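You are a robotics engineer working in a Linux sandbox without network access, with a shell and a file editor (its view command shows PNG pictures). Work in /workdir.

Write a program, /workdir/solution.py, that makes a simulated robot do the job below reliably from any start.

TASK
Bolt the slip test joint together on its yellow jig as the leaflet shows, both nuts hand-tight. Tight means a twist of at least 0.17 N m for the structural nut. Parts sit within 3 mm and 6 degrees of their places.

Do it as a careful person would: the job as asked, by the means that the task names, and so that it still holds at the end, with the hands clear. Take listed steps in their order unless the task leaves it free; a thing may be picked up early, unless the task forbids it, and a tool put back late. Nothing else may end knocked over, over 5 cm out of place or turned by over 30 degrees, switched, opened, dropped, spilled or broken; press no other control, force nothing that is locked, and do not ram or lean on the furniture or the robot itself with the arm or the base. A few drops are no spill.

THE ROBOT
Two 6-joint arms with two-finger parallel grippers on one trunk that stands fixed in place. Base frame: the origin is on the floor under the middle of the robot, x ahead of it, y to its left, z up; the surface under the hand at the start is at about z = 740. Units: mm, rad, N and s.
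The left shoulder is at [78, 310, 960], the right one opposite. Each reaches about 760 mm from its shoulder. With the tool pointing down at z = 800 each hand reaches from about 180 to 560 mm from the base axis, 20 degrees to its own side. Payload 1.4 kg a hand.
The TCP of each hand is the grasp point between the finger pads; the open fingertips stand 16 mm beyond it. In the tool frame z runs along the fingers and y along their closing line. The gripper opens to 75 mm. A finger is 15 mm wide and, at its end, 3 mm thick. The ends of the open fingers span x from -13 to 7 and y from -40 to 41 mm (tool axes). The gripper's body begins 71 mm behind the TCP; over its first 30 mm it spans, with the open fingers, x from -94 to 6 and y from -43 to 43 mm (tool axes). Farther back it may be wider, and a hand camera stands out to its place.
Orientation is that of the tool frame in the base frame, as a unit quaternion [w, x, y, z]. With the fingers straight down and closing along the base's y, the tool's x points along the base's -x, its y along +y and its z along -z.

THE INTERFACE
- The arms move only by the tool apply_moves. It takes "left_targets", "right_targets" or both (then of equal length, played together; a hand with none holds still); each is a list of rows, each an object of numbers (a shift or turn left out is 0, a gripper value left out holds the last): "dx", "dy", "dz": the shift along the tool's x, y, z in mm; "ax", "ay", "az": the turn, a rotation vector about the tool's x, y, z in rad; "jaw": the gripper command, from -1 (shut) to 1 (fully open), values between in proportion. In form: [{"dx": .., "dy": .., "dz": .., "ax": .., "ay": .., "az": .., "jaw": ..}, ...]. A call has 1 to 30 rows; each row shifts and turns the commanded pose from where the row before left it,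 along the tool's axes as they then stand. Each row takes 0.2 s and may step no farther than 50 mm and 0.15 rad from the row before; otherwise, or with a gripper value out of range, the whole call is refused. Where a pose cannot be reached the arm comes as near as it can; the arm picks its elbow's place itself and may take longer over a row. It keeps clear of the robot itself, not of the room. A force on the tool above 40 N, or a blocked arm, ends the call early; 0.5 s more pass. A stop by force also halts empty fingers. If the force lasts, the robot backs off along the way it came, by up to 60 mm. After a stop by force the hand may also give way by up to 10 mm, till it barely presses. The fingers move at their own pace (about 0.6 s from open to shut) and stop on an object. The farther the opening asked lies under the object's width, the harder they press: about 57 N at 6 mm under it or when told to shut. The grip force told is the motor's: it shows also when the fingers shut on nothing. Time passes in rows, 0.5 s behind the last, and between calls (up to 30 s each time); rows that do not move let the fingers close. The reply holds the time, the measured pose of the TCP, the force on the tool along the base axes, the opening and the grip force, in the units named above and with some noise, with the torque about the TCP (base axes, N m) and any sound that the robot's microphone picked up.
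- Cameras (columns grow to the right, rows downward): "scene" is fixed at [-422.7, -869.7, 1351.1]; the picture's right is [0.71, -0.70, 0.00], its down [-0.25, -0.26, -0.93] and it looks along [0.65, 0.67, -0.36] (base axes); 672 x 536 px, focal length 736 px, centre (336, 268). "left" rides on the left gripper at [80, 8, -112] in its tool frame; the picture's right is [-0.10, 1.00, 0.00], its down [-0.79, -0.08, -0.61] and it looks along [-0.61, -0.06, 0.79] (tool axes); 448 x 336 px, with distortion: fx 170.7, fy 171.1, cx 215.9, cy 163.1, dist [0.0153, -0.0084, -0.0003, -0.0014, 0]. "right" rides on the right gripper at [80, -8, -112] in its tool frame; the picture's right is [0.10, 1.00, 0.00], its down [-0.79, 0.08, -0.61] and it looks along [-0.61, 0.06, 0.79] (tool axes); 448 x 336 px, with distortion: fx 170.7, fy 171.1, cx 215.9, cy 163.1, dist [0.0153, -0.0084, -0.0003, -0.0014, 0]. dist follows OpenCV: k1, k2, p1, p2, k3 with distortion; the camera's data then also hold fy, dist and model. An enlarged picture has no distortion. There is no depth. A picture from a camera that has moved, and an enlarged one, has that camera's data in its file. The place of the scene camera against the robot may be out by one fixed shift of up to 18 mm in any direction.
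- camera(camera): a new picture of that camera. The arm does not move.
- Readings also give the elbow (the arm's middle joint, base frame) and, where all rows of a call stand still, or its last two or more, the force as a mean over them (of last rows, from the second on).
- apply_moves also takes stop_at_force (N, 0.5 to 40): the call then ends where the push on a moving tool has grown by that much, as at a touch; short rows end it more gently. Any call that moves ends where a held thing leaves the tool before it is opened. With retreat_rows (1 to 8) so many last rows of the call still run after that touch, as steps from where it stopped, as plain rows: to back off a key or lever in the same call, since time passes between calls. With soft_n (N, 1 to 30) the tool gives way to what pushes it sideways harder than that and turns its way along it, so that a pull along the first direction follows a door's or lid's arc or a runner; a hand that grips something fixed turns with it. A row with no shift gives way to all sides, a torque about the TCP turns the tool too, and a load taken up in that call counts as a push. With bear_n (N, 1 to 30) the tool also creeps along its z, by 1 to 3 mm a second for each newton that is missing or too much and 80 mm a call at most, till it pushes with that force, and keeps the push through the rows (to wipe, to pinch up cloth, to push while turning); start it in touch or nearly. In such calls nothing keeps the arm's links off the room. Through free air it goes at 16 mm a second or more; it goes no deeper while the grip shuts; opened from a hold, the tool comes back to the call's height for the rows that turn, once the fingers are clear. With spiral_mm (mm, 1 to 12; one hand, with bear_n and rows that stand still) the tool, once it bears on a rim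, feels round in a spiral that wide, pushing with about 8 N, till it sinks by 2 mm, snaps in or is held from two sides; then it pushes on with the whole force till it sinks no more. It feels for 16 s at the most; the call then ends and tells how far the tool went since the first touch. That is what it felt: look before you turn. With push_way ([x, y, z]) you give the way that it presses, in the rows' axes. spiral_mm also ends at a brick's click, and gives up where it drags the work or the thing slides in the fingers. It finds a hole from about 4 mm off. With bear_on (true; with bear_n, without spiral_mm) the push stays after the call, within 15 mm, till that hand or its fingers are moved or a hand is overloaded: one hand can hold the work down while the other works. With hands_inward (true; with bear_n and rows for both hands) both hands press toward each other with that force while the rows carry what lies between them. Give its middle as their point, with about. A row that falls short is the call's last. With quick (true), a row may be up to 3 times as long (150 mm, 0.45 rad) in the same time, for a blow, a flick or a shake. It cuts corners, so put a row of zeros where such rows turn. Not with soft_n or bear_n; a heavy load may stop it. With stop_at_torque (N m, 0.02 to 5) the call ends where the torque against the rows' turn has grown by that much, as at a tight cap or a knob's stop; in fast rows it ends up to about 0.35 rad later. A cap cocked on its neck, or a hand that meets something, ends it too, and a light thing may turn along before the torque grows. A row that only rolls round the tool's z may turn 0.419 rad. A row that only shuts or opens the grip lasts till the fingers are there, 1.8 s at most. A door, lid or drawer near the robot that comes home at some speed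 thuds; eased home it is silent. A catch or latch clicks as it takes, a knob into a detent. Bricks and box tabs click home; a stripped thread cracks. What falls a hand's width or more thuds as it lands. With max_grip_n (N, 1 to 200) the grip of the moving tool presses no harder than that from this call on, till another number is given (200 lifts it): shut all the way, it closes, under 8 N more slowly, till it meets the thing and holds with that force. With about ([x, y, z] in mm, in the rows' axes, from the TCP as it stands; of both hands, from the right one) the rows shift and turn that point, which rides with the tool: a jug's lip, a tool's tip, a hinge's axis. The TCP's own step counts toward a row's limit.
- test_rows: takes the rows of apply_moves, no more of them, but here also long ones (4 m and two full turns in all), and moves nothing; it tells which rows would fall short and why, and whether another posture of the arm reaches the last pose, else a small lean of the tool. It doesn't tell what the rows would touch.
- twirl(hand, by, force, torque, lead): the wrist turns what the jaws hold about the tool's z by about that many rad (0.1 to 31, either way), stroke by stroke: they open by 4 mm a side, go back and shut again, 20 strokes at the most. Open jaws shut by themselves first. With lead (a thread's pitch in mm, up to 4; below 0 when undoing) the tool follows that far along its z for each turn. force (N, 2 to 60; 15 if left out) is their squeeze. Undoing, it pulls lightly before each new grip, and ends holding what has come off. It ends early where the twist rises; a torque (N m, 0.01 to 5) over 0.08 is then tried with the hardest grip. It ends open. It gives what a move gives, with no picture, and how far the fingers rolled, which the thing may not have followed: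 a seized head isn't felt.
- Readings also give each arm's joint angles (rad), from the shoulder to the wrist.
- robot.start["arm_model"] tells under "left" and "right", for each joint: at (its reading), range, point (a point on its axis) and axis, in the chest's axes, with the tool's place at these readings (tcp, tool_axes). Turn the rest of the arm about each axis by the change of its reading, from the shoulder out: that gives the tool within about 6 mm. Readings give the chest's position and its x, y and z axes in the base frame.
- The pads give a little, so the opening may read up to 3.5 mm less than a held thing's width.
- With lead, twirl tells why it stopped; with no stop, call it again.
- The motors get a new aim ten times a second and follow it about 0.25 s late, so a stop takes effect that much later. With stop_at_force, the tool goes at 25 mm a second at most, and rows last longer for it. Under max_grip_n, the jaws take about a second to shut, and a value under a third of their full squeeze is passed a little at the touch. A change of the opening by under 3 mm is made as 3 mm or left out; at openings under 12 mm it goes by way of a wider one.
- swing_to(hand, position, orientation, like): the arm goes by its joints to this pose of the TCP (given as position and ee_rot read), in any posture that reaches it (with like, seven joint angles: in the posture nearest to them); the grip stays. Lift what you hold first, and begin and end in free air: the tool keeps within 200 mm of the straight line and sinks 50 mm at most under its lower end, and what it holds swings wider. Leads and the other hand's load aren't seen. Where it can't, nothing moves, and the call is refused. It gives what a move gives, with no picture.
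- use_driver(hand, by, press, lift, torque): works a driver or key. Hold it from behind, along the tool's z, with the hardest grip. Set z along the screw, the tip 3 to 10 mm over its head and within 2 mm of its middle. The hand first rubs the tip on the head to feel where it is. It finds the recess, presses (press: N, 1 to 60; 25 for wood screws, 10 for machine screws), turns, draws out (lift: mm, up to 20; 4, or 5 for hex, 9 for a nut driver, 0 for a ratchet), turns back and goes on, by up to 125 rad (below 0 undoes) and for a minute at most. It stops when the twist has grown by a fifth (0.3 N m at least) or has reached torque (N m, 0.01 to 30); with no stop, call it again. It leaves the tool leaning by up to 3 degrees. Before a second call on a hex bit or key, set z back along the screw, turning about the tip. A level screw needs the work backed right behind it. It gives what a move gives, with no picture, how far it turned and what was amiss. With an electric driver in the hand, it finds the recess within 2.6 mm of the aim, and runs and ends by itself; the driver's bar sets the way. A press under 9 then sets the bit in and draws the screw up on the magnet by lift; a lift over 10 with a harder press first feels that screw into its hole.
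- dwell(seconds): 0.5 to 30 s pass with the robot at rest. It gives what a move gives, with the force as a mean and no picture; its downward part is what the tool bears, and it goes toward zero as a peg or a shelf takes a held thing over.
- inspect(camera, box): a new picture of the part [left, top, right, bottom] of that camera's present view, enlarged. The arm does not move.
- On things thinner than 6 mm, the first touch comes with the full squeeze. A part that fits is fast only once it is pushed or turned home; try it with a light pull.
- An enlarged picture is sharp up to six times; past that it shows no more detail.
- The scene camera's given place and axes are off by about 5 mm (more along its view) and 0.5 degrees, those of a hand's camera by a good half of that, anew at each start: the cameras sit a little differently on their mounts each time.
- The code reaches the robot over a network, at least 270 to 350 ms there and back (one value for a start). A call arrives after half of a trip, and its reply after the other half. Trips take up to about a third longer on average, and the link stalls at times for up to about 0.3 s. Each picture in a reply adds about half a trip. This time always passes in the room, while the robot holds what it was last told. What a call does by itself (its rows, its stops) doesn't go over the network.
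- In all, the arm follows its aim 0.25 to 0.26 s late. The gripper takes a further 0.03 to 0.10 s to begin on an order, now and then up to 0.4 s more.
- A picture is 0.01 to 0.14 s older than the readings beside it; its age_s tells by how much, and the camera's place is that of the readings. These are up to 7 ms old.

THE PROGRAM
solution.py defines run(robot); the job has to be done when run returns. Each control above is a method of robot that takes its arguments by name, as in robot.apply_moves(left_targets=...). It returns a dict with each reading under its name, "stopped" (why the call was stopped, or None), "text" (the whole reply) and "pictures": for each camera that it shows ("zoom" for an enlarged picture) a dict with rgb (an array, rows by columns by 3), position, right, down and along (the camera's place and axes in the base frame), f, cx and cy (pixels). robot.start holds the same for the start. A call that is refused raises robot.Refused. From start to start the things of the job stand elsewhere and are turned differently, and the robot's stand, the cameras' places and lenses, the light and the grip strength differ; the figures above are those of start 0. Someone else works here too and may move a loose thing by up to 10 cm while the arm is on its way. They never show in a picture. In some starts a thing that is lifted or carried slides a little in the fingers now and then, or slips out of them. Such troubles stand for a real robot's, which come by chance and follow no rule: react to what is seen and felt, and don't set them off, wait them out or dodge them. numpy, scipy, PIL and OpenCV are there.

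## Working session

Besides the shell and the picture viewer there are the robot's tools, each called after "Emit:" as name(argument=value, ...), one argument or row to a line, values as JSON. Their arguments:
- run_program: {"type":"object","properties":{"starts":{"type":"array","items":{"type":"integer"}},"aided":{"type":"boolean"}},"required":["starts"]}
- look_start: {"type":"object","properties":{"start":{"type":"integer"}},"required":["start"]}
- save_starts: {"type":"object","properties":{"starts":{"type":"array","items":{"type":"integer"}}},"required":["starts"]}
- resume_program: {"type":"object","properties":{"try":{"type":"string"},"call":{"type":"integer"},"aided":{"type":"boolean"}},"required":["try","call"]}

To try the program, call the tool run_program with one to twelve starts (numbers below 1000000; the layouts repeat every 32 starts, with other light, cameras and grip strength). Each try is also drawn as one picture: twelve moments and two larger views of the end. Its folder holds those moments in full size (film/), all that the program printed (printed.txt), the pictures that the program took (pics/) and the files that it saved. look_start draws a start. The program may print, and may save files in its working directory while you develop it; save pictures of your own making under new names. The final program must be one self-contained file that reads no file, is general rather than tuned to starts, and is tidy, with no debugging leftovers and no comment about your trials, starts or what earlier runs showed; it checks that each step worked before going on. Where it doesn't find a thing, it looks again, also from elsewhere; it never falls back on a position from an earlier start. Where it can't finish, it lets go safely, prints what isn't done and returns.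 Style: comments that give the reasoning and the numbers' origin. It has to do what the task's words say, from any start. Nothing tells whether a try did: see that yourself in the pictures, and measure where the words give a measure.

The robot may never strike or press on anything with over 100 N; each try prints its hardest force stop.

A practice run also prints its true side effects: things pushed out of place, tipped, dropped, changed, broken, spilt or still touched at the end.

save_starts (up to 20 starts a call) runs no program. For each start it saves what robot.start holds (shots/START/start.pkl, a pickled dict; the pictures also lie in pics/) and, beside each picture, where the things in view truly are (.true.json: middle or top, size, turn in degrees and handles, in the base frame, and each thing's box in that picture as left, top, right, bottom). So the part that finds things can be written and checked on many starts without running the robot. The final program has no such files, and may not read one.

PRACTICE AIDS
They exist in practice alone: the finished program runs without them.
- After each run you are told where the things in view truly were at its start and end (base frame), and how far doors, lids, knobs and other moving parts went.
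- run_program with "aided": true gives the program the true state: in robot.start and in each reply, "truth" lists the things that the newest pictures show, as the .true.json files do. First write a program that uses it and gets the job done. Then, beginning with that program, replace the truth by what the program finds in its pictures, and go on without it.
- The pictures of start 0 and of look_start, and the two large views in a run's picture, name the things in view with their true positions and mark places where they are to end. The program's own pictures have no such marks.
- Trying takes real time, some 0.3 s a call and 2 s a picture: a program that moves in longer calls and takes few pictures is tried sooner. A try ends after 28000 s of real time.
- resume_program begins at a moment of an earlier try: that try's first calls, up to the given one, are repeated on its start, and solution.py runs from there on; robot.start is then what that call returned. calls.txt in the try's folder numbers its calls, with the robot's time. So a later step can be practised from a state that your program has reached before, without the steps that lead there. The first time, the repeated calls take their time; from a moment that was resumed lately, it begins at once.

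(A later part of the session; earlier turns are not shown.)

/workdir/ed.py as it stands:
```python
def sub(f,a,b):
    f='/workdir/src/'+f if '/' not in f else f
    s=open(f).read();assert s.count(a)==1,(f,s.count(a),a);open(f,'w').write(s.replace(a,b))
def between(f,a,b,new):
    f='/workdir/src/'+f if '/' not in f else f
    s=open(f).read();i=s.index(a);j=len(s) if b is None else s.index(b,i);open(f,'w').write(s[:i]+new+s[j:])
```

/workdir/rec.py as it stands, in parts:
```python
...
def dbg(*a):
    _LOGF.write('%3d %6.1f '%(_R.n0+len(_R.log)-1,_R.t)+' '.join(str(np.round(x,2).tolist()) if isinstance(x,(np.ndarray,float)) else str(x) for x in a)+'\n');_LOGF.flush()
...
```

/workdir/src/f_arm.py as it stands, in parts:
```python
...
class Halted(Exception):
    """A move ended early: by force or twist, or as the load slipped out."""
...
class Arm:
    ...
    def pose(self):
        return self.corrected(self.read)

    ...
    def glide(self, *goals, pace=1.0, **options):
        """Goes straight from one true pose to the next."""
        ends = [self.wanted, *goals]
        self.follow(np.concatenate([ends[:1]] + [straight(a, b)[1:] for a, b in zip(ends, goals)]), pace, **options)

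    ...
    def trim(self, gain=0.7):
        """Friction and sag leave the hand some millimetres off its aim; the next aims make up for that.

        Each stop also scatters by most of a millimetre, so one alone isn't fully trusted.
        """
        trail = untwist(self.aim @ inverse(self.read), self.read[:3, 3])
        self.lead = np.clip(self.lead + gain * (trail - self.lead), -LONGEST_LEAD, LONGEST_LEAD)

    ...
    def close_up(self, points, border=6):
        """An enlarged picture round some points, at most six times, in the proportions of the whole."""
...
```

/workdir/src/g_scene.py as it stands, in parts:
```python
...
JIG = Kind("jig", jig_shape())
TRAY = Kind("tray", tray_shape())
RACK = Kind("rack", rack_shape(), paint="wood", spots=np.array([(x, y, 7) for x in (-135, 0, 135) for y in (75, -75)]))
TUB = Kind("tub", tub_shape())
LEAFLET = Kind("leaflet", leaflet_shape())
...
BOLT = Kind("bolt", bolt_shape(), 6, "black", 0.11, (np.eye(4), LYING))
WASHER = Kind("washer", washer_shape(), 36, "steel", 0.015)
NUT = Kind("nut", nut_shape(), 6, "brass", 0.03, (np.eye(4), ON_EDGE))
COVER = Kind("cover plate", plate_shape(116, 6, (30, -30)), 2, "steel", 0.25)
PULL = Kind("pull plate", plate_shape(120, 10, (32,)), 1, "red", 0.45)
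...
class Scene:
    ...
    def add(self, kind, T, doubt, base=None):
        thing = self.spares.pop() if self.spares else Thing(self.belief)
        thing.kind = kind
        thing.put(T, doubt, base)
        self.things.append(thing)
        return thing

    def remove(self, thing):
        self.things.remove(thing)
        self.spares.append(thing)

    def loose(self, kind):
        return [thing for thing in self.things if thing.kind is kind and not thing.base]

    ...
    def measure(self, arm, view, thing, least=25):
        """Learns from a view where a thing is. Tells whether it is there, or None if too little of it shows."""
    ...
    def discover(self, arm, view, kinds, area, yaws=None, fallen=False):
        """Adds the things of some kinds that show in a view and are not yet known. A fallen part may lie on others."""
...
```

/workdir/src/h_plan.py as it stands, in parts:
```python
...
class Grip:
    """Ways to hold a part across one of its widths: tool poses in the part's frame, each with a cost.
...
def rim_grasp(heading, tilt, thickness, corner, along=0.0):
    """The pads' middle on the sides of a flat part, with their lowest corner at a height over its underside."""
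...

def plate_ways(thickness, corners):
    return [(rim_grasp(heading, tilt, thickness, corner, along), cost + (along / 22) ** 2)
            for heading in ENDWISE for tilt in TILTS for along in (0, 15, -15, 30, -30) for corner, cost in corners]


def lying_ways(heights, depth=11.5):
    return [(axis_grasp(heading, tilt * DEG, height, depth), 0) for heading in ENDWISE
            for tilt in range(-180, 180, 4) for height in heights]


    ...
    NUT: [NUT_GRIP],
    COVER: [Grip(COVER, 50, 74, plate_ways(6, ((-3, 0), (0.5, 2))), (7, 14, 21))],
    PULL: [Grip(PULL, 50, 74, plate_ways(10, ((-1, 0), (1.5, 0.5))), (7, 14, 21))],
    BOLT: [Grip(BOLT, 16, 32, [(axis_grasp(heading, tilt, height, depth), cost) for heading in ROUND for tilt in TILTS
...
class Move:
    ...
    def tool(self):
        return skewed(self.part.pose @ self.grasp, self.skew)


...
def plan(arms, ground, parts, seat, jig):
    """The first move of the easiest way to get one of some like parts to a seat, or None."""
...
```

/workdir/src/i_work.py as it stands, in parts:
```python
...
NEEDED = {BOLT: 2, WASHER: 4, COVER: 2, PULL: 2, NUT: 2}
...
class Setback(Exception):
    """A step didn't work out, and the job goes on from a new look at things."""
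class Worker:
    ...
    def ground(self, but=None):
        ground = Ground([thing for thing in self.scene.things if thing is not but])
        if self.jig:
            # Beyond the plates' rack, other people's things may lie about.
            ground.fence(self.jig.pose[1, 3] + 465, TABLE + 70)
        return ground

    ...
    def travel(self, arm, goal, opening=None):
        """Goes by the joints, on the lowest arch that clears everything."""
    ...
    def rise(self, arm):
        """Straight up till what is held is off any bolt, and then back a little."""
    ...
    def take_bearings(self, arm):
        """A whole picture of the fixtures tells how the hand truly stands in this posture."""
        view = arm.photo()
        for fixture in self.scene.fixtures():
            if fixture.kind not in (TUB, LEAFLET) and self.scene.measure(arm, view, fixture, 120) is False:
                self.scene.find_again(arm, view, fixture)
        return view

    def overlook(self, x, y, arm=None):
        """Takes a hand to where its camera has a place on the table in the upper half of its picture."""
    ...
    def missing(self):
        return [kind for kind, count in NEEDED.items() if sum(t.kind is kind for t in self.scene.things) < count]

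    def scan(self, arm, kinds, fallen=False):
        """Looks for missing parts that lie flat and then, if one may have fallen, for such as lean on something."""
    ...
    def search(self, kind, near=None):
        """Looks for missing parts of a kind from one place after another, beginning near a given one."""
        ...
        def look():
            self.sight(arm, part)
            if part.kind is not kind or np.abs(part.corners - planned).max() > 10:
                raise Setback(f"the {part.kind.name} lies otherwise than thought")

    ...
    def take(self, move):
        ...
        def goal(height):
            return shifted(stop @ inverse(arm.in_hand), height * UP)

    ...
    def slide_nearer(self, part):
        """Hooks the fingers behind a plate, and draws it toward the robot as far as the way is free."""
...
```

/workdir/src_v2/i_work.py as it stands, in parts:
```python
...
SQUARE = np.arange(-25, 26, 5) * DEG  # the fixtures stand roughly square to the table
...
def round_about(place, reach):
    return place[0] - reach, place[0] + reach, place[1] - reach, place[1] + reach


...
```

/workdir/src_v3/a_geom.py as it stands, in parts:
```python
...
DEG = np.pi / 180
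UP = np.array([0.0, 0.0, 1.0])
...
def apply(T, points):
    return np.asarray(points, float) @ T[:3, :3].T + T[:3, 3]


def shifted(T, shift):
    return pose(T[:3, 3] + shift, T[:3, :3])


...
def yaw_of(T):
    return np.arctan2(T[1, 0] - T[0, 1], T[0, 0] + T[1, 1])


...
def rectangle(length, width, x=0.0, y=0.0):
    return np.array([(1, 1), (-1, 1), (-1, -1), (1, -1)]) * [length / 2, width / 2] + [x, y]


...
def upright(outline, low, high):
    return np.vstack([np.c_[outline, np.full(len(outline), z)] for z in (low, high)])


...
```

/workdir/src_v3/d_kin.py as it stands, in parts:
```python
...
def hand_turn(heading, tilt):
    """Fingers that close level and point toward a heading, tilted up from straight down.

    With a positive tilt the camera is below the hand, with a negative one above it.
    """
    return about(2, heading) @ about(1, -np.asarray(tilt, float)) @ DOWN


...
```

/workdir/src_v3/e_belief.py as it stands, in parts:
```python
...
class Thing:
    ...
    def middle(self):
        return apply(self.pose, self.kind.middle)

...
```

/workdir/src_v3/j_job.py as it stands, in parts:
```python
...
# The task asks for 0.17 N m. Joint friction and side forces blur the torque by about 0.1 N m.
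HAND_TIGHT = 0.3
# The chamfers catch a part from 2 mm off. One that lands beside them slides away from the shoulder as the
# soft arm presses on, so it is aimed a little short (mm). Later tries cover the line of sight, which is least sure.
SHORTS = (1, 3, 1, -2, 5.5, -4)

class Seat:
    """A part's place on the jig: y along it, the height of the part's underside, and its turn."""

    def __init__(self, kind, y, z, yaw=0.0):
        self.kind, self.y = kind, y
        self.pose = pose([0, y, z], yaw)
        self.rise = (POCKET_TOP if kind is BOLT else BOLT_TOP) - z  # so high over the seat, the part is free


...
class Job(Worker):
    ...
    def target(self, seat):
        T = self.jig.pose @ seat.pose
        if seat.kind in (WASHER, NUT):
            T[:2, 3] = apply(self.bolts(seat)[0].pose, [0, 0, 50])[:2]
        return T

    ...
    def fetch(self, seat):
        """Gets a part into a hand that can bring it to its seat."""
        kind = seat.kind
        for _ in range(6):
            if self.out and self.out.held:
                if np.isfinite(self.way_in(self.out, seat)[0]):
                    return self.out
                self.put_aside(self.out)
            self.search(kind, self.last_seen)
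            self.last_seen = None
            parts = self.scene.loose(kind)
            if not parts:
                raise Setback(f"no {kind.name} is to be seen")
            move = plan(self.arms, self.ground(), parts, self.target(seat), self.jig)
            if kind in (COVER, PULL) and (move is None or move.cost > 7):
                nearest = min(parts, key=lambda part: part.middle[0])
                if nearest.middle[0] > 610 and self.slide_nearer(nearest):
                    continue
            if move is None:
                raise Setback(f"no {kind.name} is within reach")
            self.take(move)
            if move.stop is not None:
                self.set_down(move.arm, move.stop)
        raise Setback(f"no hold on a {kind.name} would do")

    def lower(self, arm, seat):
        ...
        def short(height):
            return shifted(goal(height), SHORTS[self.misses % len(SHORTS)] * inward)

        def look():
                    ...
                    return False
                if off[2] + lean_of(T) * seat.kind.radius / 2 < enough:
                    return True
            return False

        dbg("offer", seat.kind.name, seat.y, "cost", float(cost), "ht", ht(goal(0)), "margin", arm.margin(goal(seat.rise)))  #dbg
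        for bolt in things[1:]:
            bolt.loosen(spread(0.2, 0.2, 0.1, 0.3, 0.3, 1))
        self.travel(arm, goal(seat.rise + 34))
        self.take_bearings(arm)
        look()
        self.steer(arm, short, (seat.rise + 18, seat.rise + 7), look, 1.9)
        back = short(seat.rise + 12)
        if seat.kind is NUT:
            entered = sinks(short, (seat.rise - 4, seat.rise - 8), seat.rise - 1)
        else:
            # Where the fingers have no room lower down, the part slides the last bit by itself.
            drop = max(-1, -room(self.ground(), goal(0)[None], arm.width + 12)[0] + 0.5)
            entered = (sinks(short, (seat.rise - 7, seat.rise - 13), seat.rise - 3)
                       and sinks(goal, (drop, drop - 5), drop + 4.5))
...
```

```bash
cd /workdir; python - <<'E'
from ed import *
between('h_plan.py','def plate_ways','def lying_ways','''def plate_grips(kind, thickness, corners):
    """With the fingers wide, so that they may come askew, or else narrow for a plate that lies close to another."""
    def ways(extra):
        return [(rim_grasp(heading, tilt, thickness, corner, along), extra + cost + (along / 22) ** 2)
                for heading in ENDWISE for tilt in TILTS for along in (0, 15, -15, 30, -30) for corner, cost in corners]

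    return [Grip(kind, 50, 74, ways(0), (7, 14, 21)), Grip(kind, 50, 59, ways(2), (6,))]


''')
sub('h_plan.py',"[Grip(COVER, 50, 74, plate_ways(6, ((-3, 0), (0.5, 2))), (7, 14, 21))]","plate_grips(COVER, 6, ((-3, 0), (0.5, 2)))")
sub('h_plan.py',"[Grip(PULL, 50, 74, plate_ways(10, ((-1, 0), (1.5, 0.5))), (7, 14, 21))]","plate_grips(PULL, 10, ((-1, 0), (1.5, 0.5)))")
between('j_job.py','# The chamfers catch','class Seat','''# The chamfers catch a part from 2.5 mm off. One that lands beside them slides away from the shoulder as the
# soft arm presses on, so it is aimed 1 mm short. Later tries add shifts (mm) along the camera's line of sight,
# which is least sure, and then across it.
RETRIES = ((0, 0), (2.5, 0), (-2.5, 0), (0, 0), (4.5, 0), (-4.5, 0), (0, 2.5), (0, -2.5))


''')
between('j_job.py','''            self.search(kind, self.last_seen)''','''            self.take(move)''','''            known = self.scene.loose(kind)
            self.search(kind, self.last_seen)
            self.last_seen = None
            parts = self.scene.loose(kind)
            if not parts:
                raise Setback(f"no {kind.name} is to be seen")
            # A part that was lost goes first, as it may lie on others or in their way.
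            found = [part for part in parts if part not in known]
            move = (found and plan(self.arms, self.ground(), found, self.target(seat), self.jig)
                    or plan(self.arms, self.ground(), parts, self.target(seat), self.jig))
            nearest = min(parts, key=lambda part: part.middle[0])
            if kind in (COVER, PULL) and nearest.middle[0] > 520:
                if (move is None or move.cost > (7 if nearest.middle[0] > 610 else 14)) and self.slide_nearer(nearest):
                    continue
            if move is None:
                # They may have been mistaken, so they are looked for anew.
                for part in parts:
                    self.scene.remove(part)
                raise Setback(f"no {kind.name} is within reach")
''')
sub('j_job.py','''            return shifted(goal(height), SHORTS[self.misses % len(SHORTS)] * inward)
''','''            T, (along, across) = goal(height), RETRIES[self.misses % len(RETRIES)]
            return shifted(T, inward + along * np.cross(T[:3, 1], UP) + across * T[:3, 1])
''')
sub('j_job.py','''        self.travel(arm, goal(seat.rise + 34))
        self.take_bearings(arm)
        look()
''','''        if seat.kind in (COVER, PULL):
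            # A plate hides what is under it, so the bolts are first looked at from beside them.
            self.travel(arm, shifted(goal(seat.rise + 30), [-60, 0, 0]))
            self.take_bearings(arm)
            view = arm.close_up(apply(self.jig.pose, upright(rectangle(100, 150), 15, 70)))
            for thing in [self.jig, *self.fitted.values()]:
                self.scene.measure(arm, view, thing, 60)
            arm.glide(goal(seat.rise + 30), pace=0.6)
            arm.trim()
        else:
            self.travel(arm, goal(seat.rise + 34))
            self.take_bearings(arm)
        look()
''')
sub('j_job.py','HAND_TIGHT = 0.3','HAND_TIGHT = 0.35')
E
python - <<'E'
import sys; sys.path.insert(0,'/workdir')
from dev import *
T=hand_turn(0.3,0.5);print(np.cross(T[:,1],UP),np.cos(.3),np.sin(.3))
E
grep -n "def survey" -A28 src/i_work.py | head -5
```

```text
[ 0.96  0.3  -0.  ] 0.955336489125606 0.29552020666133955
146:    def survey(self):
147-        """The jig is in the middle, bolts, washers and nuts are to its right, and the plates to its left."""
148-        for x, y in ((490, -100), (490, 100), (650, -100), (650, 100)):
149-            arm, view = self.overlook(x, y)
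150-            self.jig = self.find_fixture(arm, view, JIG, (370, 730, -270, 270))
```

```bash
cd /workdir; python - <<'E'
from ed import *
between('i_work.py','    def find_fixture','    def search(','''    def find_fixtures(self, kinds, areas, places, arm=None):
        """Looks for some fixtures from the first place, and from the others till the first of them is found."""
        for x, y in places:
            looking, view = self.overlook(x, y, arm)
            for kind in kinds:
                if not self.scene.loose(kind):
                    self.scene.discover(looking, view, [kind], areas[kind], SQUARE)
            if self.scene.loose(kinds[0]):
                break

    def survey(self):
        """The jig is in the middle, bolts, washers and nuts are to its right, and the plates to its left."""
        self.find_fixtures([JIG], {JIG: (370, 730, -270, 270)}, ((490, -100), (490, 100), (650, -100), (650, 100)))
        if not self.scene.loose(JIG):
            raise Setback("the jig is not to be seen")
        self.jig = self.scene.loose(JIG)[0]
        place = self.jig.pose[:2, 3]
        areas = {kind: round_about(place + offset, 135)
                 for kind, offset in ((TRAY, (0, -260)), (TUB, (50, -490)), (RACK, (0, 270)), (LEAFLET, (180, 0)))}
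        for x, y, arm, fixtures, kinds in (
                (490, -260, self.right, (TRAY, TUB), (BOLT, WASHER, NUT)),
                (700, -260, self.right, (TRAY, TUB), (BOLT, WASHER, NUT)),
                (700, -30, self.right, (LEAFLET,), (BOLT, WASHER, NUT)),
                (490, 260, self.left, (RACK,), (COVER, PULL, BOLT)),
                (700, 260, self.left, (RACK, LEAFLET), (COVER, PULL, BOLT))):
            places = [(x + dx, place[1] + y + dy) for dx, dy in ((0, 0), (-90, 70), (90, -70))]
            self.find_fixtures(fixtures, areas, places, arm)
            self.scan(arm, kinds)
        for kind in self.missing():
            self.search(kind)

''')
E
cat > tail_survey.py <<'E'
def _work(job):
    seen={}
    job.survey()
    for n,kw,r in _R.log:
        for t in r.get('truth',[]):
            if 'centre' in t: seen[(t['name'],tuple(np.round(np.array(t['centre'])/8)))]=t
    names={BOLT:'structural bolt',NUT:'structural nut',WASHER:'hardened washer',COVER:'cover plate',PULL:'pull plate',TUB:'laundry tub',TRAY:'bolt board',RACK:'plate board',JIG:'slip joint jig'}
    line='RESULT t=%.0f'%_R.t
    for k,n in names.items():
        mine=job.scene.loose(k);d=[min([np.linalg.norm((t.middle-u['centre'])*[1,1,k.mass>0]) for u in seen.values() if u['name']==n]+[99]) for t in mine]
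        if len(mine)!=NEEDED.get(k,1) or max(d)>6: line+=' | %s %s'%(k.name,[(t.middle.round().tolist(),round(e)) for t,e in zip(mine,d)])
    dbg(line,'leaflet',len(job.scene.loose(LEAFLET)),'pull yaws',[(round(t.middle[0]),round(yaw_of(t.pose)/DEG)) for t in job.scene.loose(PULL)],'checked',len(job.checked))
Job.work=_work;Job.stand_back=lambda job:None
E
cat > tail_drop.py <<'E'
# ---- lets parts fall on purpose, to practise the recovery (development only)
_RNG=None;_DROPPED=set();_send=Arm.send;_take=Worker.take;_PLAN={}
def _take2(job,move):
    global _RNG
    if _RNG is None: _RNG=np.random.default_rng(int(abs(_R.start['left_position'][0]*1000+_R.start['right_position'][1]*77)))
    n=len(job.fitted);_PLAN.clear()
    if n not in _DROPPED and _RNG.random()<.75: _PLAN.update(z=move.tool[2,3]+_RNG.uniform(35,60),later=int(_RNG.choice([0,0,1,1,1])),share=_RNG.uniform(.15,.7))
    _DROPPED.add(n);_take(job,move)
def _send2(arm,aims,opening=None,**o):
    if arm.held and _PLAN and len(aims)>4 and opening is None:
        if _PLAN['later']: _PLAN['later']-=1;_PLAN['z']=None
        else:
            k=int(_PLAN['share']*len(aims)) if _PLAN['z'] is None else next((i for i,a in enumerate(aims) if a[2,3]>_PLAN['z']),len(aims)-2)
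            k=max(k-2,1);_PLAN.clear();_send(arm,aims[:k]);_send(arm,aims[k:k+3],min(arm.opening+25,75));_send(arm,[arm.aim],0)
            dbg('DROPPED',arm.held.name,arm.pose[:3,3]);raise Halted('dropped')
    _send(arm,aims,opening,**o)
Worker.take=_take2;Arm.send=_send2
def _short_run(job,seat): job.rise(job.out)
Job.run_down=_short_run
E
V=1 timeout 500 python mock.py 3 2>&1 | grep "SETBACK\|UNREACH\|Error\|File\|done\|gave up\|only\|stop$\|slide\|put aside" | cut -c1-150 | uniq | head; python build.py rec.py tail_survey.py
```

```text
slide [668.0, 209.0, 763.0] cost 0.83 5/47 85
take pull plate [583.47, 200.12, 763.0] left cost 4.92 ht -77/34 skew [7.0, 0.0] stop
take cover plate [509.0, 191.0, 761.0] left cost 5.91 ht -83/19 skew [0.0, 0.0] stop
3 done 12 time 1024 calls 364 pics 209 min margin 0.083 real 82
2251 lines
```

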